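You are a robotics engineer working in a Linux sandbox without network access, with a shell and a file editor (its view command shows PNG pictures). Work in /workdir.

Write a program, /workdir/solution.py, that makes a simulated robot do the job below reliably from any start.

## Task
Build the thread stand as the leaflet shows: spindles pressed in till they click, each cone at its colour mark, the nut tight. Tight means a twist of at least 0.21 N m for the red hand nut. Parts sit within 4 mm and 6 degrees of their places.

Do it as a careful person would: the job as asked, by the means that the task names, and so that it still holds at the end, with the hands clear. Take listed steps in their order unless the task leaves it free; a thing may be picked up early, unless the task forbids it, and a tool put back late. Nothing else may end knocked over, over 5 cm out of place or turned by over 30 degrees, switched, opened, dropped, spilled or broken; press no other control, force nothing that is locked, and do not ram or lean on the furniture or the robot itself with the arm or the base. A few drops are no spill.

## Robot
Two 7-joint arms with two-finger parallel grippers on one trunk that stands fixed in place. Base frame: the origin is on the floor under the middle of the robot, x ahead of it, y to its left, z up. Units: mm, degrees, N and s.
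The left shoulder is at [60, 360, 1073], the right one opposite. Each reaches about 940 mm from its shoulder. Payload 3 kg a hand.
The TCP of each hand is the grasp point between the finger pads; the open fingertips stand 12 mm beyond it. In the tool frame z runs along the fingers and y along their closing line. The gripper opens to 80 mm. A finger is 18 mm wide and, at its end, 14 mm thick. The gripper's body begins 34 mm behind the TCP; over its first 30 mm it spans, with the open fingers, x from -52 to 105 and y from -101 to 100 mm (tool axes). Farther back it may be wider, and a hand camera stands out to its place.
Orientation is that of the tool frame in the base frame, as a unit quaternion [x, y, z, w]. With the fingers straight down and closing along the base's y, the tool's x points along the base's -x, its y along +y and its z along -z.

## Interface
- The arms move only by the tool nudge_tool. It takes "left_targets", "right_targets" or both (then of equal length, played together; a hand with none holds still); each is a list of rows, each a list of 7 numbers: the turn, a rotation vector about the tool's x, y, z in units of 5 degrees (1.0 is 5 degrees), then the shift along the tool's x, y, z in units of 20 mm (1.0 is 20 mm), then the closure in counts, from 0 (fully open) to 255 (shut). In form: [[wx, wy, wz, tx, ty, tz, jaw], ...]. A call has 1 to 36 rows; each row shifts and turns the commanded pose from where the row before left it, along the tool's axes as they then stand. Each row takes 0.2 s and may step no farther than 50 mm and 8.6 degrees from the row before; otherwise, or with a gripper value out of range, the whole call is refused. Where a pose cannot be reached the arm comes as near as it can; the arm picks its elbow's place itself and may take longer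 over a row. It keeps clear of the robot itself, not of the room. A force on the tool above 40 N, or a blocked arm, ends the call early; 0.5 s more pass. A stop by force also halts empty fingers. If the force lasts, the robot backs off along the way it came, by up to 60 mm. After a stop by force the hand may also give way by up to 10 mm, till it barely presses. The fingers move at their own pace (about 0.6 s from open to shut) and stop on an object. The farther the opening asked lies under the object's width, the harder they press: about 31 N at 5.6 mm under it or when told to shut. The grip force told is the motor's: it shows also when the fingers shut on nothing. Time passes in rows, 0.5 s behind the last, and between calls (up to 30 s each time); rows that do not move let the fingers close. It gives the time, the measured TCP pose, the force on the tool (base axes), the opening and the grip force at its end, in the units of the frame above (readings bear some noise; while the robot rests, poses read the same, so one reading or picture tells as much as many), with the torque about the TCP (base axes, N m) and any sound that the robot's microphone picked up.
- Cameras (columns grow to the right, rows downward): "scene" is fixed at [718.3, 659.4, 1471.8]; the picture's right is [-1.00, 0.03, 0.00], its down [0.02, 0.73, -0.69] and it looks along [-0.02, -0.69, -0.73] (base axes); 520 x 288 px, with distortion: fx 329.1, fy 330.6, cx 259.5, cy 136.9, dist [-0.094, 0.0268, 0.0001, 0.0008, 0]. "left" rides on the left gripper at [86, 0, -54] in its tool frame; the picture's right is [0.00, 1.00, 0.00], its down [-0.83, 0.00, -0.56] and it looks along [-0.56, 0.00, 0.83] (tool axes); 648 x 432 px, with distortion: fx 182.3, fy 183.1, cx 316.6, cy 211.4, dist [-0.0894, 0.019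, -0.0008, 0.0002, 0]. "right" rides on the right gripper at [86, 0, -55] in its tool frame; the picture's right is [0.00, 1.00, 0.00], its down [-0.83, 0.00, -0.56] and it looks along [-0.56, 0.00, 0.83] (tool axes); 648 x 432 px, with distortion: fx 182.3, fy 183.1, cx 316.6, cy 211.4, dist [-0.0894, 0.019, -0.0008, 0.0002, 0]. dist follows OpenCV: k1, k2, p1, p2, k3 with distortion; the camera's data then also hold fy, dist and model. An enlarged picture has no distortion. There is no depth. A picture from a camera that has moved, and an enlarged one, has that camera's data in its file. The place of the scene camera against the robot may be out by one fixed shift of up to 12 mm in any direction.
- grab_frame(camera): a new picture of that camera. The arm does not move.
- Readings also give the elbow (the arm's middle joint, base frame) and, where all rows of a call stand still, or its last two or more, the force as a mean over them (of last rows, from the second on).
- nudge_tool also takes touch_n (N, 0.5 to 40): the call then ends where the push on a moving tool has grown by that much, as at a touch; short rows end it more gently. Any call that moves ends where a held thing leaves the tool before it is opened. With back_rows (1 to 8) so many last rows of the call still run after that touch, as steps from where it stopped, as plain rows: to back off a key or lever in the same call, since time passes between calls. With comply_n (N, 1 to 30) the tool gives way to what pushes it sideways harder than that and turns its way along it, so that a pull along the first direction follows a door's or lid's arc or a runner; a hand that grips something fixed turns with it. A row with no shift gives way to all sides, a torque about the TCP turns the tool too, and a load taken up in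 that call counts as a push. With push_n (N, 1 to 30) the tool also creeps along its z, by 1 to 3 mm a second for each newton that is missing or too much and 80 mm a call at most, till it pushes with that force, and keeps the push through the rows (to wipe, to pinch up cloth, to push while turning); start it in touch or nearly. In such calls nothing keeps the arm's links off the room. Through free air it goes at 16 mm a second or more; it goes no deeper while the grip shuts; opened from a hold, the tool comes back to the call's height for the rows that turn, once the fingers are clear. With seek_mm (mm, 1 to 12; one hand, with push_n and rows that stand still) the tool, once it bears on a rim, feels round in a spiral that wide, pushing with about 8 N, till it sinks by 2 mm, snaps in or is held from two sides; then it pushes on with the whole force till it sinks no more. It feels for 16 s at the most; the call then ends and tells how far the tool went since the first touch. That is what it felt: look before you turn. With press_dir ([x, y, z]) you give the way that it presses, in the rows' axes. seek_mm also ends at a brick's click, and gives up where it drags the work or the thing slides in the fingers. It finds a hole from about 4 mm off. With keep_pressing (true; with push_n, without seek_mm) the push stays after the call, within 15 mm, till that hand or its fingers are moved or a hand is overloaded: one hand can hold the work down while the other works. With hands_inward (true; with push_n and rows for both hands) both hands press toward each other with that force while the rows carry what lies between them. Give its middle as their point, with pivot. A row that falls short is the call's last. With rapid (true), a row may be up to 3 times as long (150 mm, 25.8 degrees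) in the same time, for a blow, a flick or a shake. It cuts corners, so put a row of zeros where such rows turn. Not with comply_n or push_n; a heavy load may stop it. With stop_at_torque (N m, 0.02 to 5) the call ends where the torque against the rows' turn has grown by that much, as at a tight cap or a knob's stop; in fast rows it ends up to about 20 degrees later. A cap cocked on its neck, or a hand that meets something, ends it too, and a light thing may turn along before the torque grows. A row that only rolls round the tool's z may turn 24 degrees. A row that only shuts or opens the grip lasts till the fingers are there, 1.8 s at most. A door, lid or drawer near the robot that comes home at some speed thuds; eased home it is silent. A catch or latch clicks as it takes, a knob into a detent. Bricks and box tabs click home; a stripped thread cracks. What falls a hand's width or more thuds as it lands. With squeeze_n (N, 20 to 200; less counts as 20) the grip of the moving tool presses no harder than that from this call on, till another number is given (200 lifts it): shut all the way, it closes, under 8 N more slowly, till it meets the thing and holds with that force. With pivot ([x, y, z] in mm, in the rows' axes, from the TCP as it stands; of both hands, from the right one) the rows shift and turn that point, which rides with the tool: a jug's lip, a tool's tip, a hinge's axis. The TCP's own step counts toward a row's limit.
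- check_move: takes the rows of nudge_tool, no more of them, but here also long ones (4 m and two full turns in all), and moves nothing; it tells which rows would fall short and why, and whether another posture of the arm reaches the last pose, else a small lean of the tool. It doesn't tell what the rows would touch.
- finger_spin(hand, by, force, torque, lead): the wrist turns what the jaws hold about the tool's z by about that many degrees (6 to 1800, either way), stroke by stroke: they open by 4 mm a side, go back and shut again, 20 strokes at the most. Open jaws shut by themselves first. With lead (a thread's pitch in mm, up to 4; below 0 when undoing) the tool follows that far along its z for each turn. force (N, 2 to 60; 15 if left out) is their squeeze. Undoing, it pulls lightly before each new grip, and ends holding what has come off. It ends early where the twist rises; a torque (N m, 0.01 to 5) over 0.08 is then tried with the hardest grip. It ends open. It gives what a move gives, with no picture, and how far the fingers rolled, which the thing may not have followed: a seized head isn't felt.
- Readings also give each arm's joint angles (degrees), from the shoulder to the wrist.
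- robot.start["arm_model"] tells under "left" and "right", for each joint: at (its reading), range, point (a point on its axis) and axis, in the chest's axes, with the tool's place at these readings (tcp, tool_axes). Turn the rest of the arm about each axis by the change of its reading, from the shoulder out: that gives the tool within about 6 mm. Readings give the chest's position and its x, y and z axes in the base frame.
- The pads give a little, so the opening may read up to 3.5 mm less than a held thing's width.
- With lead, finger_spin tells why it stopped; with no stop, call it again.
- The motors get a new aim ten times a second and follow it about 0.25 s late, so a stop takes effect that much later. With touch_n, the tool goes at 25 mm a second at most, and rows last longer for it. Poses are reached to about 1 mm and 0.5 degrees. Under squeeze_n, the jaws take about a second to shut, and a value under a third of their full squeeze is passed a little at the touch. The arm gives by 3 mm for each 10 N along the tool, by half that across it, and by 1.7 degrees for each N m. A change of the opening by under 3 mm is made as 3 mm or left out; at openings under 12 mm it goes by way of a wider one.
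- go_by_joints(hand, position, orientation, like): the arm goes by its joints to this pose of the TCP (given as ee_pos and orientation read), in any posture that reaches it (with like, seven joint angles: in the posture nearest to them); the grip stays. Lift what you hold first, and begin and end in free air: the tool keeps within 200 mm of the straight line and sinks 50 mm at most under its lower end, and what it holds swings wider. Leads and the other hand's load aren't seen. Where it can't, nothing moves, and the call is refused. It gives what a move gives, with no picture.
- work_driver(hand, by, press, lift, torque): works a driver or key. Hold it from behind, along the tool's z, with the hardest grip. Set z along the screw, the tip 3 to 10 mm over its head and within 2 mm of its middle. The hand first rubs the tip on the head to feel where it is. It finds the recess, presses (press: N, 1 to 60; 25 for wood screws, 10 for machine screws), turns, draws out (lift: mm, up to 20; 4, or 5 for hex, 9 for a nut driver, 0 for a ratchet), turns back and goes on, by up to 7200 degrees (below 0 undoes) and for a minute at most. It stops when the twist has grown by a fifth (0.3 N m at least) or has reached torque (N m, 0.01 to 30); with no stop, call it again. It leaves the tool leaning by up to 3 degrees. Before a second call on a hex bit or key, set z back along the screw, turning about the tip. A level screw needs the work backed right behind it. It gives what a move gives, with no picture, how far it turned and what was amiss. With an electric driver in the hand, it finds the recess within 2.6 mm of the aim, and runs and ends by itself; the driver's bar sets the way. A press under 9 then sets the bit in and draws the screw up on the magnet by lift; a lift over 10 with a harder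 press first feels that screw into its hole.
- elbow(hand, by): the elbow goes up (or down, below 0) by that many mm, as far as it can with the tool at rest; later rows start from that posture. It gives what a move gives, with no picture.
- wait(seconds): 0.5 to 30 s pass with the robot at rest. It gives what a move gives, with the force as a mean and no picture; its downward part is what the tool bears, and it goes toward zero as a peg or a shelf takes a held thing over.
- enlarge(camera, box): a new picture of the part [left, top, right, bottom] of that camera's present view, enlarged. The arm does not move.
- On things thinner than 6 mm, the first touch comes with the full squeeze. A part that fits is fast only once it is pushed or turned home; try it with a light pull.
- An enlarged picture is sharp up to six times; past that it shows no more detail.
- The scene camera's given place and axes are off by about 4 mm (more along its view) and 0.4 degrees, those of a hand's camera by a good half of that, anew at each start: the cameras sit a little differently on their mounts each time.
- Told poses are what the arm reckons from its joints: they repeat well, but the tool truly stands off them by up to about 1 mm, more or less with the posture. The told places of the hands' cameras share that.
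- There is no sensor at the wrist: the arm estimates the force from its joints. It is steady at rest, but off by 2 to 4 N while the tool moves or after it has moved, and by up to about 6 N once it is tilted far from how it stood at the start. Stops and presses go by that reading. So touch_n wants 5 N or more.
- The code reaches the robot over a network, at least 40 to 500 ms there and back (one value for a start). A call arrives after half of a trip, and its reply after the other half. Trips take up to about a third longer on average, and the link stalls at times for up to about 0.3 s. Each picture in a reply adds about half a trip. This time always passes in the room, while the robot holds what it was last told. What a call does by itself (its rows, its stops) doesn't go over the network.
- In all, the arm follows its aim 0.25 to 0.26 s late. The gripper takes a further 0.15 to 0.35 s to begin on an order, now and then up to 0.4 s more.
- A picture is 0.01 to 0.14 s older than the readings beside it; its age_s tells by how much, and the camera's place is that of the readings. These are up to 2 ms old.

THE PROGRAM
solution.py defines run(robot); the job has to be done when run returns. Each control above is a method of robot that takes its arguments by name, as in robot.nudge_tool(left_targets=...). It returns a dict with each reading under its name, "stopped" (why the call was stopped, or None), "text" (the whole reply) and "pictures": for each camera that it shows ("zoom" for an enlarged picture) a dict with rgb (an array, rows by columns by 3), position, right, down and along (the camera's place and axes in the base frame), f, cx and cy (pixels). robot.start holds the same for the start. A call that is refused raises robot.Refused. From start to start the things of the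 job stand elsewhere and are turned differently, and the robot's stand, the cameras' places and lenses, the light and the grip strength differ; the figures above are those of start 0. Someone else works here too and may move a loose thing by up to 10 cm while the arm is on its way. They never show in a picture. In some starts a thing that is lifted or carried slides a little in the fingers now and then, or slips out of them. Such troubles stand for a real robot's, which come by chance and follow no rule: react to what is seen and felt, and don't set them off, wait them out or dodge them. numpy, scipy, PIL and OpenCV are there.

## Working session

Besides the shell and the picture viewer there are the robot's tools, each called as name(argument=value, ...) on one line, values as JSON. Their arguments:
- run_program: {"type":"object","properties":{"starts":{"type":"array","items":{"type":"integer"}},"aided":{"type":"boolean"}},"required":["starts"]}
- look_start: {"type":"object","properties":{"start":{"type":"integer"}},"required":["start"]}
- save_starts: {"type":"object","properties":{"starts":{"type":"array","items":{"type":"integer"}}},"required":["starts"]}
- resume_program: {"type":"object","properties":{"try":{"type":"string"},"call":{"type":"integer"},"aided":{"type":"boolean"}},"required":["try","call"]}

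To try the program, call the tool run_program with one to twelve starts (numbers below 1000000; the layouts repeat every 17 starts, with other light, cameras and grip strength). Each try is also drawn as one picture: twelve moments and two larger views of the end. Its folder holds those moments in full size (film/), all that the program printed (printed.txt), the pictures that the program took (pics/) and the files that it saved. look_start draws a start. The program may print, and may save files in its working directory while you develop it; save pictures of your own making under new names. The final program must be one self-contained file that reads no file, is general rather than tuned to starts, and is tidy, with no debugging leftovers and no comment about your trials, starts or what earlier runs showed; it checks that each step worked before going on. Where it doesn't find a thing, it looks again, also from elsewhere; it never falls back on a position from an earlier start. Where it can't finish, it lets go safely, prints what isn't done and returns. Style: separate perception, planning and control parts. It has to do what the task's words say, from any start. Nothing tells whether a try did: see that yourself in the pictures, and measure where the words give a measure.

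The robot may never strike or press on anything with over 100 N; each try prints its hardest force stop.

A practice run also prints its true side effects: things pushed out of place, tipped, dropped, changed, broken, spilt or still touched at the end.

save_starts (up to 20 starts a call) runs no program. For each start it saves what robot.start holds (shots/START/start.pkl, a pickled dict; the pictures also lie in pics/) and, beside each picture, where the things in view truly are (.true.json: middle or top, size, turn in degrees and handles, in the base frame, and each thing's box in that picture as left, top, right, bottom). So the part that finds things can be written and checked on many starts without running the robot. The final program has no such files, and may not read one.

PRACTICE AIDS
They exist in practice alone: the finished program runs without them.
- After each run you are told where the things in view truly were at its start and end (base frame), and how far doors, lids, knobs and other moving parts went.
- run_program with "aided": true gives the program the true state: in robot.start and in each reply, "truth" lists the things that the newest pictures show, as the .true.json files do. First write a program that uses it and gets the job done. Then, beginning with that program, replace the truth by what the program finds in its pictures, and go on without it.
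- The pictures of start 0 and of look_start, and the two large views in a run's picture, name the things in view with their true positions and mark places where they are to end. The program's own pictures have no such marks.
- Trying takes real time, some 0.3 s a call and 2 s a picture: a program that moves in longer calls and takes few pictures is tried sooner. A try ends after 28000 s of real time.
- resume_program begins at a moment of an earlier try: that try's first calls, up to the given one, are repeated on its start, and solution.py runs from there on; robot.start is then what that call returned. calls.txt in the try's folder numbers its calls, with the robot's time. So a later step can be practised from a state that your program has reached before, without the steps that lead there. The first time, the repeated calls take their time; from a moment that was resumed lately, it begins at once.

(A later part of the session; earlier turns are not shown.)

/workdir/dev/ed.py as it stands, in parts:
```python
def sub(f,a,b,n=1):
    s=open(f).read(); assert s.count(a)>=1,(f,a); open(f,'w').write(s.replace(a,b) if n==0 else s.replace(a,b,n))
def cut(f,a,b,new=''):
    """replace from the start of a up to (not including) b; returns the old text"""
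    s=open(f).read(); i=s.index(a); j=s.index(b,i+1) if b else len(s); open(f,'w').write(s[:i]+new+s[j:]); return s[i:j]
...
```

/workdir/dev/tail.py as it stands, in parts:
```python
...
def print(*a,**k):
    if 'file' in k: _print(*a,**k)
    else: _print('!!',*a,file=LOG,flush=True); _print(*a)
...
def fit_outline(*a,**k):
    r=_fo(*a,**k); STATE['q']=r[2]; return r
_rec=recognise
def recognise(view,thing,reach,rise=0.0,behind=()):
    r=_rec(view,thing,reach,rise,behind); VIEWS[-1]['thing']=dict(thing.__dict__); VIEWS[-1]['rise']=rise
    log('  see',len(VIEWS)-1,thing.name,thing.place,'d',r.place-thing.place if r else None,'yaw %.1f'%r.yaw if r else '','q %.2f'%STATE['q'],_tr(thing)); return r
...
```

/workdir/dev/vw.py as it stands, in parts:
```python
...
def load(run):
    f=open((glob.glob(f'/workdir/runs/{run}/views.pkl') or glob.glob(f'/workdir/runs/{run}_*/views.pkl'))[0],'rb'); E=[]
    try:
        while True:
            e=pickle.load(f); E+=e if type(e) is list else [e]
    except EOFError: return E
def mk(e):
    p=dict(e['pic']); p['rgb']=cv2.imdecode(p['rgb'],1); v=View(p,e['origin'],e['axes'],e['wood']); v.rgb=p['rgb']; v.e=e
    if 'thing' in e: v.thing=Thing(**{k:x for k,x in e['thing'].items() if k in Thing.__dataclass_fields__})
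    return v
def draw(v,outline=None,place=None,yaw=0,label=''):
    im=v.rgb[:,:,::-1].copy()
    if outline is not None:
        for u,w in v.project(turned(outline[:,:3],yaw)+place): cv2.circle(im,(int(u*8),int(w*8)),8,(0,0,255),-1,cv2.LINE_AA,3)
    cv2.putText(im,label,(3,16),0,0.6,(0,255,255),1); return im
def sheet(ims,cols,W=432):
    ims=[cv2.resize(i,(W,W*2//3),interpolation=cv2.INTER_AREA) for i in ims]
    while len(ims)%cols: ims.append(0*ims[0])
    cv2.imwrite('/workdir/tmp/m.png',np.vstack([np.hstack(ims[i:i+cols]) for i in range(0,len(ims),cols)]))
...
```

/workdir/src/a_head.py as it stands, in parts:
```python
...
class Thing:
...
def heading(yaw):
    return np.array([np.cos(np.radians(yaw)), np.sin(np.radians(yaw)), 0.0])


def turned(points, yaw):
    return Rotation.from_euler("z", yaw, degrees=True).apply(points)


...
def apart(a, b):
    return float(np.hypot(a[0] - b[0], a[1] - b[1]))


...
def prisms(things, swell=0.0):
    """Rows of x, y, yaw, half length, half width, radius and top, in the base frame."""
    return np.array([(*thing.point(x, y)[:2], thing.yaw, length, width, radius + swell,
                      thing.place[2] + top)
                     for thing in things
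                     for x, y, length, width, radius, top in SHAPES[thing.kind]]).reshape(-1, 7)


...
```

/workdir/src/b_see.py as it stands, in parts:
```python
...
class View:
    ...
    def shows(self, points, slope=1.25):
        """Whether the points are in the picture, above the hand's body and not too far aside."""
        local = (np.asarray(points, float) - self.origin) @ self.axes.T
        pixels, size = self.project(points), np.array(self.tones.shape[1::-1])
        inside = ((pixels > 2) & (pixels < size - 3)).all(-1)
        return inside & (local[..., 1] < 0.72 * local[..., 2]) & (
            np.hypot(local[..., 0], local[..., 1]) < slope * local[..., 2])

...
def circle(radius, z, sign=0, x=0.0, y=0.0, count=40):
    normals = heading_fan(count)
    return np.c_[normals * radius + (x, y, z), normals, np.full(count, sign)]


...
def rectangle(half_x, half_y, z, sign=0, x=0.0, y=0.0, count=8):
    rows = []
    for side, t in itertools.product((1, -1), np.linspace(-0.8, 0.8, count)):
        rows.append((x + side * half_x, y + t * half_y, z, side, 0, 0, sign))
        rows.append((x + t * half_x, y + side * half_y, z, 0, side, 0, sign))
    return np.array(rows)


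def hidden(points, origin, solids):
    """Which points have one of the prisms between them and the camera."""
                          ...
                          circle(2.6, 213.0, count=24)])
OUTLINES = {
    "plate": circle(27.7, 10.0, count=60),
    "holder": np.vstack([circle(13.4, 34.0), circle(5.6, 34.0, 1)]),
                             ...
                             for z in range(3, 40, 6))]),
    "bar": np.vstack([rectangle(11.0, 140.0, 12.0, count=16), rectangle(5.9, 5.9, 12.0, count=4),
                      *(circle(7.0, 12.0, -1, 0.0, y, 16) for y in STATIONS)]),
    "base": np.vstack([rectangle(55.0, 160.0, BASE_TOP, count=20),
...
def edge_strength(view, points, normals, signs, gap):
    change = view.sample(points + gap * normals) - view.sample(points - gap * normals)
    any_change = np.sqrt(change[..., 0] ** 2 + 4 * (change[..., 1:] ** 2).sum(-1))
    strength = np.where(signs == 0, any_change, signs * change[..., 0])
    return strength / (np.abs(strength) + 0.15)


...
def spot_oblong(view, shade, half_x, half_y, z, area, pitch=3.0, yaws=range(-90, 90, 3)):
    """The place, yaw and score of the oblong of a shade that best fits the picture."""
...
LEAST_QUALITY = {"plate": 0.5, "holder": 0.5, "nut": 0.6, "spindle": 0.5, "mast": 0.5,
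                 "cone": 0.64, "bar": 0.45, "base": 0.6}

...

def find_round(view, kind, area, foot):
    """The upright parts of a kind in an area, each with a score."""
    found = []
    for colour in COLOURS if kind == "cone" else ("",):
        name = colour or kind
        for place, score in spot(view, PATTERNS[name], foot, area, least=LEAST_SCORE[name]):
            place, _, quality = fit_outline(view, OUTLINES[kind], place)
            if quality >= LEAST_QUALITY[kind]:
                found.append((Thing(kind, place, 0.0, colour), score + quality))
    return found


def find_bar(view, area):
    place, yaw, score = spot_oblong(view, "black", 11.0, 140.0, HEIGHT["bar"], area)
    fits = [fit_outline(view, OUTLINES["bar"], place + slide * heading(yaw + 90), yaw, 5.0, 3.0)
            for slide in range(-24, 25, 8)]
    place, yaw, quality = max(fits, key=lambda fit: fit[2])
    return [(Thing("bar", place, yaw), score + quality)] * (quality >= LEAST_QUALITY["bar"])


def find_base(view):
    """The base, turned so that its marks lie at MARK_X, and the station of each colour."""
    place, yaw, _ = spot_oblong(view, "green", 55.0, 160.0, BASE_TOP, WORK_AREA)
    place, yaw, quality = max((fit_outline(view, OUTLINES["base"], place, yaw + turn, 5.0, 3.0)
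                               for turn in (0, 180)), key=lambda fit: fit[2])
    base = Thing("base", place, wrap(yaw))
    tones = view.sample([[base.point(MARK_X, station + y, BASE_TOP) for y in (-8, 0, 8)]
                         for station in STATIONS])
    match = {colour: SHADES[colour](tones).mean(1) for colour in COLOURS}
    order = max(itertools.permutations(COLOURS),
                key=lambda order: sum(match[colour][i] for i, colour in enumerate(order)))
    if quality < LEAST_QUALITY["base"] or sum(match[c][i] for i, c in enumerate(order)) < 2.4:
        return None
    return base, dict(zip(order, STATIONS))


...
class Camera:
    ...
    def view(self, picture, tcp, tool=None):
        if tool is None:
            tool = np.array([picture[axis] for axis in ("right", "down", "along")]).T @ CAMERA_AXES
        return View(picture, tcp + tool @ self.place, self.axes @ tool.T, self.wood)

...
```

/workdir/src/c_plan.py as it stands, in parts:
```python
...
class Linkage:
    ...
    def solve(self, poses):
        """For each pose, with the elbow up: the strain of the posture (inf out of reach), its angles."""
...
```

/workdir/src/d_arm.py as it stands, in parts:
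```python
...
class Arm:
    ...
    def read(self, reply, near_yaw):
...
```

```bash
cd /workdir && cat src/e_job.py
```

```text
@dataclass
class Hold:
    """A part in the fingers: its foot in the tool frame and the lean at which it is upright."""
    thing: Thing
    foot: np.ndarray
    lean: float
    turn: float

    def pose(self, place, yaw):
        pose = np.r_[place, yaw, self.lean]
        return shifted(pose, -attitude(pose).apply(self.foot))

    def footprint(self):
        """Points over the part's underside, in the tool frame."""
        _, _, length, width, radius, _ = SHAPES[self.thing.kind][0]
        spans = [np.linspace(-half, half, int(half / 7) + 2) for half in (length + radius, width + radius)]
        points = turned(list(itertools.product(*spans, [0.0])), self.turn)
        return self.foot + attitude((0, 0, 0, 0, self.lean)).inv().apply(points)


LOOKOUTS = ((620, 230), (760, 330), (620, 30), (560, 400))
PROBES = (((0, 0), (0, 0)), ((0, 0), (1.3, 0), (-1.3, 0), (0, 1.3), (0, -1.3)),
          ((0, 0), (2.6, 0), (-2.6, 0), (1.3, 1.3), (-1.3, -1.3), (1.3, -1.3), (-1.3, 1.3)))


class Builder:
    """Does the steps of the leaflet, checking each and trying again where one fails."""

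    def __init__(self, robot):
        self.robot, self.scene = robot, Scene()
        self.arms = {side: Arm(robot, side) for side in ("left", "right")}
        self.linkages = {side: arm.linkage for side, arm in self.arms.items()}

    # -------------------------------------------------------------- getting about
    def travel(self, arm, pose):
        cargo = arm.hold.footprint() if arm.hold else None
        width = HANDLING[arm.hold.thing.kind].width if arm.hold else arm.opening
        route = plan_route(self.scene, arm.linkage, arm.pose, pose, width, cargo)
        arm.move(*route, pace=25.0 if arm.hold else 40.0, turn_pace=6.0 if arm.hold else 7.5)

    def park(self, arm):
        pose = np.array([480.0, 440.0 * arm.outward, 1060.0, 0.0, 20.0])
        if np.abs(arm.wanted - pose).max() > 1:
            self.travel(arm, pose)

    def use(self, side):
        """The arm of this side, once the other is out of its way."""
        self.park(self.arms["right" if side == "left" else "left"])
        return self.arms[side]

    def above(self, arm, place, height):
        """A pose with the camera straight over a place and the TCP at a height."""
        yaw = arm.linkage.azimuth(place)
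        return np.r_[place[:2] - 38 * heading(yaw)[:2], height, yaw, 35.0]

    # -------------------------------------------------------------- looking
    def spindles(self, seen):
        return [thing for thing in self.scene.fitted if thing.kind == "spindle" != seen.kind]

    def survey(self, arm, area=WORK_AREA):
        view = arm.wide()
        self.scene.notice(find_parts(view, area, self.scene.fitted), view, area)
        return view

    def get_ready(self):
        """Turns the hands, calibrates their cameras and finds the base and the parts."""
        views = []
        for arm in self.arms.values():
            arm.move(np.array([580.0, 260.0 * arm.outward, 1040.0, 90.0 * arm.outward, 0.0]),
                     np.array([620.0, 230.0 * arm.outward, 1020.0, 0.0, 30.0]), rest=2)
        for arm in self.arms.values():
            arm.camera.calibrate_on_fingers(80.0)
            arm.camera.wood = table_tone(arm.wide())
            views.append(self.survey(arm))
        self.scene.base, self.scene.marks = next(filter(None, map(find_base, views)))
        self.find_rack()
        for side in self.arms:
            self.calibrate(self.use(side))

    def find_rack(self):
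        scene, arm = self.scene, self.arms["right"]
        middle = np.median([spindle.place for spindle in scene.parts("spindle")], axis=0)
        arm.move(self.above(arm, middle, 1030.0), rest=2)
        view = self.survey(arm, around(middle, 150))
        scene.rack, mast, spindles = find_rack(view, scene.parts("spindle"))
        scene.loose = [thing for thing in scene.loose if thing.kind != "spindle"] + [mast, *spindles]

    def calibrate(self, arm):
        socket = self.scene.goal("mast", 0.0).guide
        sightings = []
        for height in (TABLE + 260.0, TABLE + 90.0):
            self.travel(arm, self.above(arm, socket.place, height))
            sightings.append((arm.sight(socket), arm.pose[2]))
        (far, top), (near, bottom) = sightings
        if far and near:
            arm.camera.calibrate_on_parallax(arm.rotation, top - bottom, far.place - near.place)
            self.scene.base.place = self.scene.base.place + near.place - socket.place

    # -------------------------------------------------------------- taking and putting
    def pick(self, arm, transfer):
        thing, grip, yaw = transfer.thing, transfer.grip, transfer.pick[3]
        handling = HANDLING[thing.kind]
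        arm.grip(handling.opening)
        hover = transfer.pick.copy()
        hover[2] = thing.place[2] + HEIGHT[thing.kind] + FINGERTIP_DROP + 14
        hover[2] = safe_height(self.scene, arm.linkage, hover[None], arm.opening, without=thing)
        self.travel(arm, hover)
        self.survey(arm, around(thing.place, 170))
        seen = thing in self.scene.loose and arm.sight(thing)
        if not seen:
            self.scene.loose = [other for other in self.scene.loose if other is not thing]
            raise Trouble(f"the {thing.name} is no longer where it was")
        if handling.faces:
            yaw += wrap(seen.yaw - yaw, 90)
        thing.place, thing.yaw = seen.place, seen.yaw
        pose = grip.pose(thing.place, yaw)
        arm.settle(np.r_[pose[:2], hover[2], pose[3:]])
        arm.lower(pose[2], touch=8.0, pace=5.0)
        if arm.pose[2] > pose[2] + 2.5:
            arm.rise(hover[2] - arm.pose[2])
            raise Trouble(f"the hand met something on its way down to the {thing.name}")
        foot = arm.in_tool(thing.place) * (1, 0, 1)
        lean = arm.pose[4]
        arm.grip(0.0)
        if abs(arm.gap - handling.width) > 4.5:
            arm.grip(handling.opening)
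            arm.rise(hover[2] - arm.pose[2])
            raise Trouble(f"the fingers did not close on the {thing.name}")
        arm.hold = Hold(thing, foot, lean, thing.yaw - yaw)
        self.scene.loose.remove(thing)
        arm.rise(45.0 if thing.place[2] > TABLE + 1 else 10.0, pace=6.0)

    def check_hold(self, arm, to_foot):
        """Measures anew where the part sits in the fingers."""
        hold = arm.hold
        if abs(arm.gap - HANDLING[hold.thing.kind].width) > 6:
            raise Trouble(f"the {hold.thing.name} has left the fingers")
        kind, upright = hold.thing.kind, attitude((0, 0, 0, 0, hold.lean))
        expected = Thing(kind, upright.apply(hold.foot), hold.turn)
        foot = (arm.sight_held(expected, hold.lean, 8.0, 12.0) or expected).place
        end = to_foot and f"{kind} foot" in OUTLINES and arm.sight_held(Thing(f"{kind} foot", foot), hold.lean, 6.0)
        if end:
            hold.lean -= np.degrees((end.place[0] - foot[0]) / HEIGHT[kind])
            foot = end.place
        hold.foot = upright.inv().apply(foot)

    def aim(self, arm, transfer, closely):
        """Brings the part beside its goal, and measures both the goal and the hold from there."""
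        goal, yaw = transfer.goal, transfer.release[3]
        kind, place = goal.thing.kind, goal.thing.place
        aside = (-28, 28 * np.sign(heading(yaw)[1])) if kind == "bar" else (-SHAPES[kind][0][4] - 22, 0)
        self.travel(arm, arm.hold.pose(np.r_[place[:2], goal.mouth + 14] + turned((*aside, 0), yaw), yaw))
        self.check_hold(arm, closely or kind == "mast")
        if goal.guide:
            seen = arm.sight(goal.guide, 9.0, behind=self.spindles(goal.guide))
            if not seen:
                raise Trouble(f"the place for the {kind} is not where it was")
            place[:2] = seen.place[:2]

    def put(self, arm, transfer):
        goal, hold, yaw = transfer.goal, arm.hold, transfer.release[3]
        part = goal.thing
        lowest = transfer.release[2] - transfer.grip.above
        enough = goal.mouth - 2.5 if part.kind == "nut" and goal.guide else lowest + 3

        def pose(height, offset=(0.0, 0.0)):
            return hold.pose(np.r_[part.place[:2] + turned((*offset, 0), yaw)[:2], height], yaw)

        for round_, offsets in enumerate(PROBES):
            self.aim(arm, transfer, round_ > 0)
            arm.move(pose(goal.mouth + 12), rest=0)
            for offset in offsets:
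                arm.settle(pose(goal.mouth + 5, offset), hold.foot)
                arm.lower(pose(lowest - 3 * (lowest < part.place[2] + 0.5))[2])
                if arm.locate(hold.foot)[2] < enough:
                    part.colour = hold.thing.colour
                    return
                arm.rise(goal.mouth + 5 - arm.locate(hold.foot)[2])
        raise Trouble(f"the {part.kind} does not go in")

    def let_go(self, arm, part, clear):
        """Opens, rises over the height clear, and looks straight down on the part."""
        arm.hold = None
        arm.grip(HANDLING[part.kind].opening)
        over = arm.wanted.copy()
        over[2] = max(clear, part.place[2] + HEIGHT[part.kind], arm.pose[2] - 20) + FINGERTIP_DROP + 14
        arm.move(over, shifted(over, -25 * heading(over[3])), pace=12.0)
        return arm.sight(part, 6.0, 12.0, self.spindles(part))

    def tighten(self, arm, nut):
        """Turns the nut down stroke by stroke till the pads slip on it. Returns the twist felt."""
        hold, axis = arm.hold, self.scene.goal("nut", 0.0).thing.place
        yaws = arm.pose[3] + np.arange(-100, 101, 5.0)
        first, last = stroke_range(arm.linkage, np.array([hold.pose(axis + 8 * UP, yaw) for yaw in yaws]))
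        height, travel, twists = arm.locate(hold.foot)[2], 0.0, [0.0, 0.0]
        while min(twists[-2:]) < 1.15 * TIGHT and travel < 9 * 360:
            stroke = np.linspace(arm.wanted[3], yaws[first], int((arm.wanted[3] - yaws[first]) / 8) + 2)
            place = np.r_[axis[:2], height - 2.5 * (travel < 500)]
            if not arm.play(np.array([hold.pose(place, yaw) for yaw in stroke[1:]]), rest=2):
                raise Trouble("the nut could not be turned")
            loaded = arm.twist
            arm.grip(42.0)
            twists.append(loaded - arm.twist)
            travel += stroke[0] - stroke[-1]
            height = axis[2] + (3.5 if travel < 500 else 1.0)
            arm.move(hold.pose(np.r_[axis[:2], height], yaws[last]), turn_pace=8.4, rest=0)
            arm.grip(0.0)
        return twists

    def press_home(self, arm):
        """Pushes the held spindle down, a little harder each time, until it clicks."""
        start = arm.pose
        pose, clicked = arm.wanted, False
        while not clicked and arm.force[2] < 32 and pose[2] > start[2] - 40:
            pose = shifted(pose, np.r_[0.6 * (start - arm.pose)[:2], -3.0])
            arm.follow(pose, pace=1.5)
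            clicked = "snap" in arm.text or "click" in arm.text
        arm.follow(np.r_[start[:2], arm.pose[2], arm.wanted[3:]], pace=4.0)
        return clicked

    def attempt(self, kind, station, colour):
        """Moves one part, to its seat or on the way there. Returns whether it is seated."""
        scene = self.scene
        if not scene.parts(kind, colour):
            self.search(kind, colour)
        goal = scene.goal(kind, station)
        transfer = plan_next(scene, self.linkages, scene.parts(kind, colour), goal)
        if not transfer:
            raise Trouble(f"no hand can bring a {kind} to its place")
        arm, part, final = self.use(transfer.grip.side), transfer.goal.thing, transfer.goal is goal
        self.pick(arm, transfer)
        self.put(arm, transfer)
        if final and kind == "spindle":
            self.press_home(arm)
            part.place[2] = TABLE + SPINDLE_HOME
        if final and kind == "nut":
            print(np.round(self.tighten(arm, part), 2).tolist())
        self.let_go(arm, part, transfer.goal.mouth)
        (scene.fitted if final else scene.loose).append(part)
        return final

    def search(self, kind, colour):
        for (x, y), side in itertools.product(LOOKOUTS, self.arms):
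            arm = self.use(side)
            self.travel(arm, np.array([x, y * arm.outward, 1020.0, 0.0, 30.0]))
            self.survey(arm)
            if self.scene.parts(kind, colour):
                return
        raise Lost(f"the {colour} {kind} is nowhere to be seen")

    def recover(self):
        for arm in self.arms.values():
            if arm.hold and arm.gap < HANDLING[arm.hold.thing.kind].width - 6:
                arm.hold = None
                arm.grip(40.0)
                below = np.r_[arm.pose[:2], TABLE]
                self.travel(arm, self.above(arm, below, max(arm.pose[2], 980.0)))
                self.survey(arm)
            elif arm.hold:
                raise Lost("held")

    def fit(self, kind, station=0.0, colour=""):
        for _ in range(6):
            try:
                if self.attempt(kind, station, colour):
                    return
            except Trouble as trouble:
                print(trouble)
                self.recover()
        raise Lost("tries")

    def steps(self):
        cones = sorted(self.scene.marks.items(), key=lambda mark: mark[1])
        return [*((kind, station) for kind in ("spindle", "plate", "holder") for station in STATIONS),
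                *(("cone", station, colour) for colour, station in cones),
                ("mast",), ("bar",), ("nut",)]


def run(robot):
    builder = Builder(robot)
    builder.get_ready()
    for step in builder.steps():
        builder.fit(*step)
```

```bash
cd /workdir; cat dev/ed.py dev/dg.py dev/lg.sh dev/vw.py dev/t_q.py dev/t_wide.py; ls runs; df -h /workdir | tail -1
```

```text
def sub(f,a,b,n=1):
    s=open(f).read(); assert s.count(a)>=1,(f,a); open(f,'w').write(s.replace(a,b) if n==0 else s.replace(a,b,n))
def cut(f,a,b,new=''):
    """replace from the start of a up to (not including) b; returns the old text"""
    s=open(f).read(); i=s.index(a); j=s.index(b,i+1) if b else len(s); open(f,'w').write(s[:i]+new+s[j:]); return s[i:j]
A,B,C,D,E,T=(*('/workdir/src/%s.py'%n for n in ('a_head','b_see','c_plan','d_arm','e_job')),'/workdir/dev/tail.py')
import sys,re,glob,numpy as np
def short(l,w=150):
    l=re.sub(r'\s+',' ',l.strip()).replace('[ ','[').replace(' ]',']'); l=re.sub(r'\.0([],])',r'\1',l); l=re.sub(r"\((right|left) hand\)|; the commanded.*|; cmd .*",'',l); return l[:w]
vec=lambda s: np.array(s.split(),float)
for d in sorted(sum((glob.glob('/workdir/runs/'+a+'*') for a in sys.argv[1:]),[]),key=lambda d:(d.split('/')[-1][:3],int(d.split('start')[-1]))):
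    L=open(d+'/log.txt').read().split('\n'); print('##',d.split('/')[-1],L[-2]); step=''; 
    for l in L:
        out=None
        if l.startswith('===='): step=re.sub(r"[()' ]|\.0",'',l[5:])[:12]
        elif l.startswith('!!') or l.startswith('NOTE') or (l.startswith('RECOVER') and len(l)>12): out=short(l,200)
        elif l.startswith('  see'):
            q=float(re.search(r' q (\S+)',l)[1]); m=re.search(r' d \[(.*?)\]',l)
            if not m or np.abs(vec(m[1])).max()>4: out=short(l,120)
        elif l.startswith('  held'):
            a,b=[vec(x) for x in re.findall(r'\[(.*?)\]',l)]; t=int(l.split()[-1])
            if np.abs(a-b).max()>2.5 or t>2: out='held off %s tilt %d'%((a-b).round(1),t)
        elif re.search(r'left the tool|out of reach|heard: (?!snap)|blocked|above 40|slid',l): out=short(re.sub(r' F \[.*?\] T \S+','',l),190)
        if out: print(' ',step,out)
#!/bin/bash
# lg.sh RUN_start PATTERN N : N lines from the last match of PATTERN
f=/workdir/runs/$1/log.txt; n=$(grep -n -E "$2" $f | tail -1 | cut -d: -f1)
sed -n "$n,$((n+${3:-30}))p" $f | sed -E "s/  +/ /g; s/\[ /[/g; s/ \]/]/g; s/\(right hand\)|\(left hand\)//; s/; cmd lies on the row's line.*//; s/\.0([],])/\1/g" | cut -c1-${W:-170}
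import glob,pickle,time,sys,os
exec(''.join(open(f'/workdir/src/{n}.py').read() for n in ('a_head','b_see')))
np.set_printoptions(precision=2,suppress=True,linewidth=220)
def load(run):
    f=open((glob.glob(f'/workdir/runs/{run}/views.pkl') or glob.glob(f'/workdir/runs/{run}_*/views.pkl'))[0],'rb'); E=[]
    try:
        while True:
            e=pickle.load(f); E+=e if type(e) is list else [e]
    except EOFError: return E
def mk(e):
    p=dict(e['pic']); p['rgb']=cv2.imdecode(p['rgb'],1); v=View(p,e['origin'],e['axes'],e['wood']); v.rgb=p['rgb']; v.e=e
    if 'thing' in e: v.thing=Thing(**{k:x for k,x in e['thing'].items() if k in Thing.__dataclass_fields__})
    return v
def draw(v,outline=None,place=None,yaw=0,label=''):
    im=v.rgb[:,:,::-1].copy()
    if outline is not None:
        for u,w in v.project(turned(outline[:,:3],yaw)+place): cv2.circle(im,(int(u*8),int(w*8)),8,(0,0,255),-1,cv2.LINE_AA,3)
    cv2.putText(im,label,(3,16),0,0.6,(0,255,255),1); return im
def sheet(ims,cols,W=432):
    ims=[cv2.resize(i,(W,W*2//3),interpolation=cv2.INTER_AREA) for i in ims]
    while len(ims)%cols: ims.append(0*ims[0])
    cv2.imwrite('/workdir/tmp/m.png',np.vstack([np.hstack(ims[i:i+cols]) for i in range(0,len(ims),cols)]))
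if __name__=='__main__' and len(sys.argv)>3:
    E=load(sys.argv[1]); ims=[]
    for i in sys.argv[3:]:
        v=mk(E[int(i)])
        if os.environ.get('O') and hasattr(v,'thing'):
            t=v.thing; p,y,q=fit_outline(v,OUTLINES[t.kind],t.place,t.yaw,6,3 if t.kind in('bar','mast') else 0); ims.append(draw(v,OUTLINES[t.kind],p,y,'%s q%.2f'%(i,q)))
        else: ims.append(draw(v,label=i))
    sheet(ims,int(sys.argv[2]),int(os.environ.get('W',432)))
import sys; a=sys.argv[1:]; sys.argv=['x']
exec(open('/workdir/dev/vw.py').read())
E=load(a[0]); ims=[]
_fo=fit_outline
def fit_outline(v,o,*x,**k):
    global LAST; r=_fo(v,o,*x,**k); LAST=(o,*r); return r
for s in a[2:]:
    i,*k=s.split(':'); v=mk(E[int(i)]); t=v.thing
    if k: t.kind=k[0].replace('_',' ')
    if len(k)>1: t.place=t.place+eval(k[1])
    if len(k)>2: t.yaw=eval(k[2])
    r=recognise(v,t,6.0,v.e['rise']); print(s,t.kind,t.place,LAST[1]-t.place,'yaw %.1f q %.2f'%LAST[2:])
    ims.append(draw(v,LAST[0],LAST[1],LAST[2],'%s q%.2f'%(i,LAST[3])))
sheet(ims,int(a[1]),int(os.environ.get('W',432)))
import sys,multiprocessing as mp; a=sys.argv[1:]; sys.argv=['x']
exec(open('/workdir/dev/vw.py').read())
KINDS=a[0].split(',')
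def kind(n): return next((k for k,w in (('plate','plate'),('holder','holder'),('cone','thread cone'),('nut','nut'),('bar','bar'),('mast','mast'),('spindle','spindle'),('base','base')) if w in n),'')
def job(run):
    out=[];good=[]
    for i,e in enumerate(load(run)):
        if e['pic'].get('dist') is None or np.ndim(e['wood'])==0: continue
        v=mk(e); T=[t for t in e['truth']]
        for k in KINDS:
            F=find_bar(v,WORK_AREA) if k=='bar' else [(r[0],0) for r in [find_base(v)] if r] if k=='base' else find_round(v,k,around(v.origin,330),TABLE)
            tt=[t for t in T if kind(t['name'])==k]
            for f,s in F:
                d=min([apart(t['centre'],f.place) for t in tt if t['foot_top_z'][0]<742],default=99)
                if d>8: out.append(f'{run}:{i} FALSE {k} {f.place[:2].round()} d{d:.0f} s{s:.2f}')
                else: good.append(s)
            for t in tt:
                p=np.array(t['centre'])
                if t['foot_top_z'][0]<742 and v.shows(p,0.9) and not any(apart(f.place,p)<=8 for f,s in F): out.append(f'{run}:{i} miss {k} {p[:2]} cam {v.origin.round()}')
    return out,good
if __name__=='__main__':
    runs=[d.split('/')[-1] for x in a[1:] for d in sorted(glob.glob('/workdir/runs/'+x+'*'))]
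    with mp.Pool(2) as p: R=p.map(job,runs)
    O=sum((r[0] for r in R),[]); G=sum((r[1] for r in R),[])
    print(len(G),'good; scores',np.percentile(G,[0,5,50]),'false',sum('FALSE' in o for o in O),'miss',sum('miss' in o for o in O)); print('\n'.join(O[:int(os.environ.get('N',14))]))
002_start1
003_start0
004_start0
005_start0
006_start0
006_start1
006_start10
006_start11
006_start2
006_start3
006_start4
006_start5
006_start6
006_start7
006_start8
006_start9
007_start3
008_start0
008_start10
008_start12
008_start14
008_start16
008_start4
008_start7
009_start0
010_start0
011_start4
012_start0
013_start0
014_start0
015_start0
016_start0
017_start0
018_start1
018_start2
018_start3
018_start5
019_start1
019_start2
019_start3
019_start5
019_start6
019_start7
019_start8
019_start9
020_start8
/dev/vda        252G  3.6G   78G   5% /
```

View /workdir/start0/pics/000_scene.png

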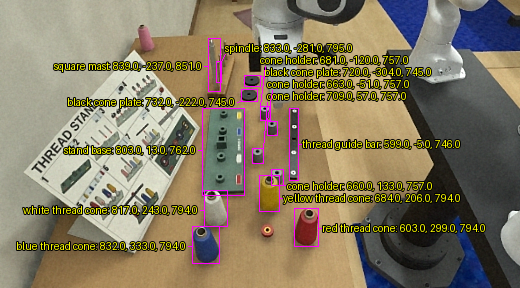

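```bash
cd /workdir && cat dev/t_plan.py | head -40; cat > tmp/q.py <<'E'
import pickle
exec(''.join(open(f'/workdir/src/{n}.py').read() for n in ('a_head','b_see','c_plan','d_arm')))
np.set_printoptions(precision=0,suppress=True,linewidth=200)
for n in (0,3,8,12):
    s=pickle.load(open(f'shots/{n}/start.pkl','rb'))
    print(n,s['left_ee_pos'],s['right_ee_pos'],s['left_joint angles'],s['right_joint angles'])
class R: start=s
for side in ('left','right'):
    a=Arm(R,side); o=a.outward
    P=np.array([(480,440*o,1060,0,20),(680,520*o,1000,0,5),(680,480*o,1020,0,15),(700,480*o,1040,0,20),(620,230*o,1020,0,30),(690,230*o,1010,0,25),(720,230*o,1020,0,30),(630,190*o,1040,90*o,0),(630,190*o,1040,180*o,0),(630,190*o,1040,0,0),(680,30*o,1020,0,30),(680,400*o,1020,0,10),(640,260*o,1000,0,10)],float)
    st,an=a.linkage.solve(P)
    for p,x,y in zip(P,st,an): print(side[0],p,round(x,1),y)
E
python3 tmp/q.py
```

```text
import pickle,time,json,glob,sys
exec(''.join(open(f'src/{n}.py').read() for n in ('a_head','b_see','c_plan')))
np.set_printoptions(precision=1,suppress=True,linewidth=220)
def layout(n):
    s=pickle.load(open(f'shots/{n}/start.pkl','rb')); T={}
    for f in glob.glob(f'shots/{n}/pics/*.true.json'):
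        for t in json.load(open(f))['things']: T[t['name'],tuple(t['centre'])]=t
    sc=Scene()
    for t in T.values():
        k=[k for k in ('base','plate','holder','bar','mast','cone') if k in t['name']]
        if not k: continue
        k=k[0]; th=Thing(k,np.array([*t['centre'][:2],745. if k=='mast' else 740.]),t['yaw']+90,t['name'].split()[0] if k=='cone' else '')
        if k=='base': sc.base=th
        else: sc.loose.append(th)
        if k=='mast':
            sc.rack=Thing('rack',th.point(0,-90,-5),th.yaw)
            sc.loose+=[Thing('spindle',th.point(0,-45*i)) for i in (1,2,3,4)]
    L={side:Linkage(s,side,np.r_[s[side+'_ee_pos'],y,0]) for side,y in (('left',180),('right',-180))}
    return sc,L
if __name__=='__main__':
  for n in map(int,sys.argv[1:]):
    sc,L=layout(n); t0=time.time(); out=[]
    steps=[(k,s,'') for k in('spindle','plate','holder') for s in STATIONS]+[('cone',s,c) for s,c in zip(STATIONS[::-1],COLOURS[::-1])]+[('mast',0,''),('bar',0,'')]
    for k,s,c in steps:
        g=sc.goal(k,s); txt=k[0]+':'
        for _ in range(3):
            tr=plan_next(sc,L,sc.parts(k,c),g)
            if not tr: txt+='FAIL(%d)'%len(sc.parts(k,c)); break
            sc.loose.remove(tr.thing); tr.goal.thing.colour=c
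            d=tr.release[2]-tr.grip.above-tr.goal.thing.place[2]
            txt+='%s%d/%d,%d'%(tr.grip.side[0].upper(),tr.grip.lean,tr.pick[3],tr.release[3])+('^%d'%d if d>0.5 else '')+('b%d'%tr.grip.behind if k=='bar' else '')
            if tr.goal is g:
                if k=='spindle': g.thing.place[2]=756
                sc.fitted.append(g.thing); break
            txt+='>>'; sc.loose.append(tr.goal.thing)
        out.append(txt)
    print(n,' '.join(out),'%.0fs'%(time.time()-t0))
0 [669.1, 138.7, 1065.6] [465.7, -288.8, 1002.3] [13.6, 17.8, 7.3, 95.6, -2.5, 66.7, 21.5] [5.4, -18.1, 4.6, 149.1, 1.9, 49.1, 8.5]
3 [571.0, 163.1, 989.6] [575.6, -332.1, 1050.4] [17.8, 5.4, 3.3, 124.4, -0.4, 50.1, 21.3] [0.8, -4.0, 2.3, 126.5, 0.2, 57.6, 3.0]
8 [511.2, 200.4, 1072.0] [466.1, -242.4, 1073.3] [12.6, -11.8, 6.6, 131.7, 1.5, 60.1, 18.3] [8.6, -21.9, 7.0, 141.1, 3.0, 60.7, 13.7]
12 [669.2, 204.9, 1020.6] [505.0, -261.1, 1053.5] [10.9, 16.4, 3.7, 104.4, -1.2, 59.3, 15.1] [6.8, -14.6, 5.6, 137.3, 1.7, 57.2, 11.3]
l [ 480.  440. 1060.    0.   20.] 4.1 [ -12.  -29.    0.  156.    7.   34. -197.]
l [ 680.  520. 1000.    0.    5.] 1.1 [ -15.   17.    0.  108.    2.   50. -196.]
l [ 680.  480. 1020.    0.   15.] 0.9 [ -11.   11.    0.  117.    5.   38. -195.]
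l [ 700.  480. 1040.    0.   20.] 1.2 [ -11.   11.    0.  116.    7.   34. -196.]
l [ 620.  230. 1020.    0.   30.] 0.0 [  12.   -0.   -0.  138.  -24.   14. -146.]
l [ 690.  230. 1010.    0.   25.] 0.0 [  12.   11.   -0.  122.  -13.   23. -158.]
l [ 720.  230. 1020.    0.   30.] 0.0 [  11.   14.   -0.  118.  -17.   19. -155.]
l [ 630.  190. 1040.   90.    0.] 0.0 [ 17.  10.   0. 111.  -0.  60. -73.]
l [ 630.  190. 1040.  180.    0.] 0.0 [ 17.  10.   0. 111.   0.  60.  17.]
l [ 630.  190. 1040.    0.    0.] 0.0 [  17.   10.    0.  111.    0.   59. -163.]
l [ 680.   30. 1020.    0.   30.] 0.0 [  29.   20.   -0.  108.  -30.   29. -127.]
l [ 680.  400. 1020.    0.   10.] 0.0 [  -4.   11.    0.  115.    1.   44. -185.]
l [ 640.  260. 1000.    0.   10.] 0.0 [  10.    7.    0.  123.   -3.   40. -168.]
r [ 480. -440. 1060.    0.   20.] 4.1 [ -12.  -29.    0.  156.    7.   34. -197.]
r [ 680. -520. 1000.    0.    5.] 1.1 [ -15.   17.    0.  108.    2.   50. -196.]
r [ 680. -480. 1020.    0.   15.] 0.9 [ -11.   11.    0.  117.    5.   38. -195.]
r [ 700. -480. 1040.    0.   20.] 1.2 [ -11.   11.    0.  116.    7.   34. -196.]
r [ 620. -230. 1020.    0.   30.] 0.0 [  12.   -0.   -0.  138.  -24.   14. -146.]
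r [ 690. -230. 1010.    0.   25.] 0.0 [  12.   11.   -0.  122.  -13.   23. -158.]
r [ 720. -230. 1020.    0.   30.] 0.0 [  11.   14.   -0.  118.  -17.   19. -155.]
r [ 630. -190. 1040.  -90.    0.] 0.0 [ 17.  10.   0. 111.  -0.  60. -73.]
r [ 630. -190. 1040. -180.    0.] 0.0 [ 17.  10.   0. 111.   0.  60.  17.]
r [ 630. -190. 1040.    0.    0.] 0.0 [  17.   10.    0.  111.   -0.   59. -163.]
r [ 680.  -30. 1020.    0.   30.] 0.0 [  29.   20.   -0.  108.  -30.   29. -127.]
r [ 680. -400. 1020.    0.   10.] 0.0 [  -4.   11.    0.  115.    1.   44. -185.]
r [ 640. -260. 1000.    0.   10.] 0.0 [  10.    7.    0.  123.   -3.   40. -168.]
```

```bash
cd /workdir && for f in $(grep -l "left the tool" runs/01[89]*/log.txt); do echo "## $f"; grep -n -B4 -A3 "left the tool" $f | sed -E "s/  +/ /g; s/\[ /[/g; s/ \]/]/g; s/\.0([], ])/\1/g; s/ F \[[^]]*\] T \S+//" | cut -c1-170; done
```

```text
## runs/018_start5/log.txt
196- 183 r [769.2 -321.1 778.7 5. 35.] e [0.1 0.6 0.4 0.2 -0.1] g 69.2 
197- 184 r [769.2 -321.1 757. 5. 35.] e [0.2 -0.2 -0.4 0.2 0.1] g 69.2 touch 
198- 185 r grip 0 53.6 [769.5 -321.3 756.6 5.2 35.1] 
199- 186 r [769.2 -321.1 766.6 5. 35.] e [0.7 -0. -0.3 0.2 0.1] g 53.6 
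200: 187 r [734.6 76.9 886.6 1.2 35.1] e [34.8 -398.4 -33.5 3.8 0.2] g 0 ['stopped in row 4 (right hand): the held thing left the tool; the commanded pose is now the meas
201-Traceback (most recent call last):
202- File "solution.py", line 1261, in run
203- _save(b,i); log('====',step); b.fit(*step)
## runs/019_start3/log.txt
348- 298 l [778.7 223.6 876.7 -10. 40.] e [0.5 -0.1 0.4 0. 0.] g 55.7 
349- 299 l [778.7 223.6 828. -10. 40.] e [-0.2 -0.1 0.3 0. 0.] g 55.7 touch 
350- 300 l grip 0 40.4 [778.1 223.4 828.4 -10. 40.1] 
351- 301 l [778.7 223.6 838.4 -10. 40.] e [-0.4 -0.3 0.3 0. 0.] g 40.4 
352: 302 l [776.1 -102.1 958.3 -30.5 40.] e [1.7 326.1 -16.5 20.5 0.] g 0 ['stopped in row 5 (left hand): the held thing left the tool; the commanded pose is now the meas
353-!! the hand was stopped on its way
354- 303 l grip 40 40 [777.7 223.8 942. -10. 40.] 
355- 304 l [740.4 230.9 980. -10.8 35.] e [-0.2 -0.1 0.1 0.1 0.1] g 40 
--
363- 310 l [784. 223.9 876.7 -10. 40.] e [-0.2 -0.6 -0.2 0.2 -0.2] g 56 
364- 311 l [784. 223.9 828. -10. 40.] e [0.1 0.2 0. -0.1 0.] g 56 touch 
365- 312 l grip 0 40.9 [784.2 224. 828.2 -10.2 40.] 
366- 313 l [784. 223.9 838.2 -10. 40.] e [0.1 0.5 0.4 -0.3 0.] g 40.9 
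367: 314 l [776.3 -102.2 958. -30.5 40.] e [6.6 301. 0. 18.4 -0.] g 0 ['heard: thud', 'stopped in row 8 (left hand): the held thing left the tool; the commanded pose is n
368-!! the hand was stopped on its way
369- 315 l grip 40 40 [782.9 198.8 958. -11.9 40.1] 
370- 316 l [745.8 207.1 980. -12.6 35.] e [-0.3 0. 0.3 0.2 0.2] g 40 
## runs/019_start6/log.txt
25- see 10 spindle [859.7 -414.2 745.] d [-1.1 -0.4 0.] yaw 0 q 0.72 []
26- 25 r [858.7 -414.6 873.7 -5. 50.] e [-0.5 0.3 0.5 0. 0.2] g 23.7 
27- 26 r [858.7 -414.6 833. -5. 50.] e [-0.9 -0.3 -0.7 0. 0.1] g 23.7 touch 
28- 27 r grip 0 9.2 [857.8 -414.8 832.3 -5. 50.1] 
29: 28 r [858.7 -414.6 877.3 -5. 50.] e [-0.6 -0.4 -10.5 0. 0.2] g 0 ['stopped in row 7 (right hand): the held thing left the tool; the commanded pose is now the measured
30-!! the hand was stopped on its way
31- 29 r grip 40 40 [858. -415.1 866.7 -5. 50.1] 
32- 30 r [820.1 -412.5 980. -3.9 35.] e [0.3 -0.1 0.2 -0. 0.1] g 40 
```

```bash
cd /workdir && cp -r src tmp/src_019 && cat > tmp/e1.py <<'E'
exec(open('/workdir/dev/ed.py').read())
sub(B,'''OUTLINES = {
    "plate"''','''EYELETS = np.vstack([circle(7.0, 12.0, -1, 0.0, y, 16) for y in STATIONS])
OUTLINES = {
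    "plate"''')
sub(B,'''rectangle(5.9, 5.9, 12.0, count=4),
                      *(circle(7.0, 12.0, -1, 0.0, y, 16) for y in STATIONS)]),''','''rectangle(5.9, 5.9, 12.0, count=4),
                      EYELETS]),''')
cut(B,'def recognise(','def find_round(','''def recognise(view, thing, reach, sinks=(), behind=()):
    """The thing as the view shows it within reach of its place, or None.

    It may also stand lower by about one of the sinks; a change under 2 mm counts as none.
    Edges that lie behind the given things are left out.
    """
    outline, turn = OUTLINES[thing.kind], 3.0 if thing.kind in ("bar", "mast", "base") else 0.0
    solids = np.vstack([prisms(behind, swell=2.5), prisms([thing] * (thing.kind == "mast"))])
    outline = outline[~hidden(thing.place + turned(outline[:, :3], thing.yaw), view.origin, solids)]
    fits = [fit_outline(view, outline, thing.place - sink * UP, thing.yaw, reach, turn, 7.0)
            for sink in sinks]
    best = max(fits, key=lambda fit: fit[2], default=None)
    if not best or abs(best[0][2] - thing.place[2]) < 2:
        best = fit_outline(view, outline, thing.place, thing.yaw, reach, turn)
    return Thing(thing.kind, *best[:2], thing.colour) if best[2] >= 0.5 else None


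''')
cut(B,'def find_bar(','def find_base(','''def find_bar(view):
    """The bar, as a dark strip that shows at least three of its eyelets."""
    place, yaw, score = spot_oblong(view, "black", 11.0, 140.0, HEIGHT["bar"], WORK_AREA)
    sides = OUTLINES["bar"][np.abs(OUTLINES["bar"][:, 0]) == 11]
    place, yaw, _ = fit_outline(view, sides, place, yaw, 5.0, 3.0)
    places = place + np.outer(np.arange(-150, 151, 1.5), heading(yaw + 90))
    rims = turned(EYELETS[:, :3], yaw) + places[:, None]
    strength = edge_strength(view, rims, turned(EYELETS[:, 3:6], yaw), EYELETS[:, 6], 2.0)
    support = np.sort((strength * view.shows(rims, 1.8)).reshape(len(places), 4, -1).mean(2))[:, 1]
    place, yaw, quality = fit_outline(view, OUTLINES["bar"], places[support.argmax()], yaw, 3.0, 2.0)
    return [(Thing("bar", place, yaw), support.max())] * bool(support.max() >= 0.2)


''')
E
python3 tmp/e1.py; sed -i 's/find_bar(v,WORK_AREA)/find_bar(v)/' dev/t_wide.py; N=40 python3 dev/t_wide.py bar 019_start{1,2,9,6} 018_start5
```

```text
35 good; scores [0.22 0.23 0.81] false 16 miss 7
019_start1:4 FALSE bar [961.  47.] d406 s0.21
019_start1:19 FALSE bar [970.  28.] d413 s0.27
019_start1:24 FALSE bar [960. 130.] d420 s0.33
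019_start1:29 FALSE bar [ 661. -257.] d287 s0.21
019_start1:79 FALSE bar [785. 106.] d247 s0.21
019_start1:95 miss bar [557.  11.] cam [556.  46. 879.]
019_start2:4 FALSE bar [975. -66.] d408 s0.25
019_start2:24 FALSE bar [971. -68.] d404 s0.27
019_start2:30 FALSE bar [ 681. -173.] d210 s0.24
019_start2:65 miss bar [574.   8.] cam [712. 135. 962.]
019_start2:70 FALSE bar [782.  41.] d211 s0.26
019_start9:44 FALSE bar [ 694. -293.] d333 s0.23
019_start9:54 miss bar [601.  26.] cam [708. 108. 968.]
019_start9:59 FALSE bar [808.  27.] d207 s0.20
019_start9:67 miss bar [601.  26.] cam [706.  38. 903.]
019_start9:72 FALSE bar [818.  49.] d218 s0.34
019_start9:82 FALSE bar [1012.   31.] d411 s0.22
019_start6:30 FALSE bar [ 747. -311.] d343 s0.24
019_start6:36 FALSE bar [ 608. -169.] d177 s0.32
019_start6:61 miss bar [621.   8.] cam [ 720. -133.  884.]
019_start6:66 miss bar [621.   8.] cam [732. 100. 887.]
019_start6:85 miss bar [621.   8.] cam [ 807.  -34. 1045.]
018_start5:15 FALSE bar [ 838. -338.] d459 s0.25
```

```bash
cd /workdir && cat > tmp/e2.py <<'E'
exec(open('/workdir/dev/ed.py').read())
sub(B,'''    place, yaw, score = spot_oblong(view, "black"''','''    place, yaw, _ = spot_oblong(view, "black"''')
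sub(B,'''    place, yaw, quality = fit_outline(view, OUTLINES["bar"], places[support.argmax()], yaw, 3.0, 2.0)
    return [(Thing("bar", place, yaw), support.max())] * bool(support.max() >= 0.2)
''','''    if support.max() < 0.55:
        return []
    place, yaw, quality = fit_outline(view, OUTLINES["bar"], places[support.argmax()], yaw, 3.0, 2.0)
    return [(Thing("bar", place, yaw), quality)]
''')
sub(B,'''"cone": 0.64, "bar": 0.45, "base": 0.6}''','''"cone": 0.64, "base": 0.6}''')
E
python3 tmp/e2.py; cat > tmp/q.py <<'E'
import sys; sys.argv=['x']
exec(open('/workdir/dev/vw.py').read())
_fo=fit_outline
def fit_outline(v,o,*x,**k):
    global LAST; r=_fo(v,o,*x,**k); LAST=(o,*r); return r
ims=[]
for run in ('019_start6','019_start2','019_start7','019_start5'):
    out=[]
    for i,e in enumerate(load(run)):
        t=e.get('thing')
        if t and t['kind']=='holder' and t['place'][2]>770:
            v=mk(e); t=v.thing; sp=[Thing('spindle',np.r_[t.place[:2],756.])]
            r=recognise(v,t,9.0 if not e['rise'] else 6.0,(0,-12) if e['rise'] else (),sp)
            out.append('%d:q%.2f off%.0f d%s'%(i,LAST[3],apart(v.origin,t.place),(LAST[1]-t.place).round(1)))
            if run=='019_start6': ims.append(draw(v,LAST[0],LAST[1],LAST[2],'%s q%.2f'%(i,LAST[3])))
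    print(run,*out,sep='\n ')
sheet(ims[:6],3,330)
E
python3 tmp/q.py
```

```text
019_start6
 60:q0.66 off26 d[ 4.6 -1.9  4.3]
 65:q0.57 off35 d[-0.  -0.7  0. ]
 70:q0.59 off39 d[-0.5 -0.4  0. ]
 75:q0.65 off16 d[-0.9 -0.1  0. ]
 79:q0.63 off14 d[0.3 0.  0. ]
 84:q0.56 off2 d[0.1 0.3 0. ]
019_start2
 54:q0.56 off32 d[ 6.  -2.2  4.3]
 59:q0.58 off38 d[-1.1 -1.   0. ]
 64:q0.64 off30 d[-0.5 -0.3  0. ]
 69:q0.60 off31 d[-0.5  0.5  0. ]
 73:q0.56 off10 d[-0.6  0.7  0. ]
 75:q0.57 off10 d[-0.6  0.8  0. ]
 80:q0.66 off13 d[0.3 0.9 0. ]
 85:q0.64 off13 d[1.  0.7 0. ]
 90:q0.62 off13 d[1.  0.7 0. ]
019_start7
 53:q0.52 off43 d[-0.4  0.3  1.6]
 58:q0.68 off29 d[-0.9 -1.3  0. ]
 63:q0.50 off42 d[ 1.  -0.5  2.2]
 68:q0.67 off14 d[-0.6 -0.2  0. ]
 72:q0.57 off5 d[ 0.7 -1.9  0. ]
 77:q0.67 off17 d[-0.1 -1.9  0. ]
 82:q0.56 off4 d[ 0.2 -1.5  0. ]
 87:q0.66 off17 d[ 0.9 -2.2  0. ]
019_start5
 53:q0.71 off13 d[-0.5  0.6  0. ]
 58:q0.70 off29 d[0.3 0.4 0. ]
 63:q0.66 off31 d[-0.1 -1.   0. ]
 68:q0.62 off33 d[0.7 0.5 0. ]
 72:q0.52 off2 d[-0.2 -1.   0. ]
 77:q0.65 off11 d[ 1.2 -1.1  0. ]
 82:q0.66 off13 d[ 1.1 -0.5  0. ]
 87:q0.66 off12 d[1.4 0.1 0. ]
```

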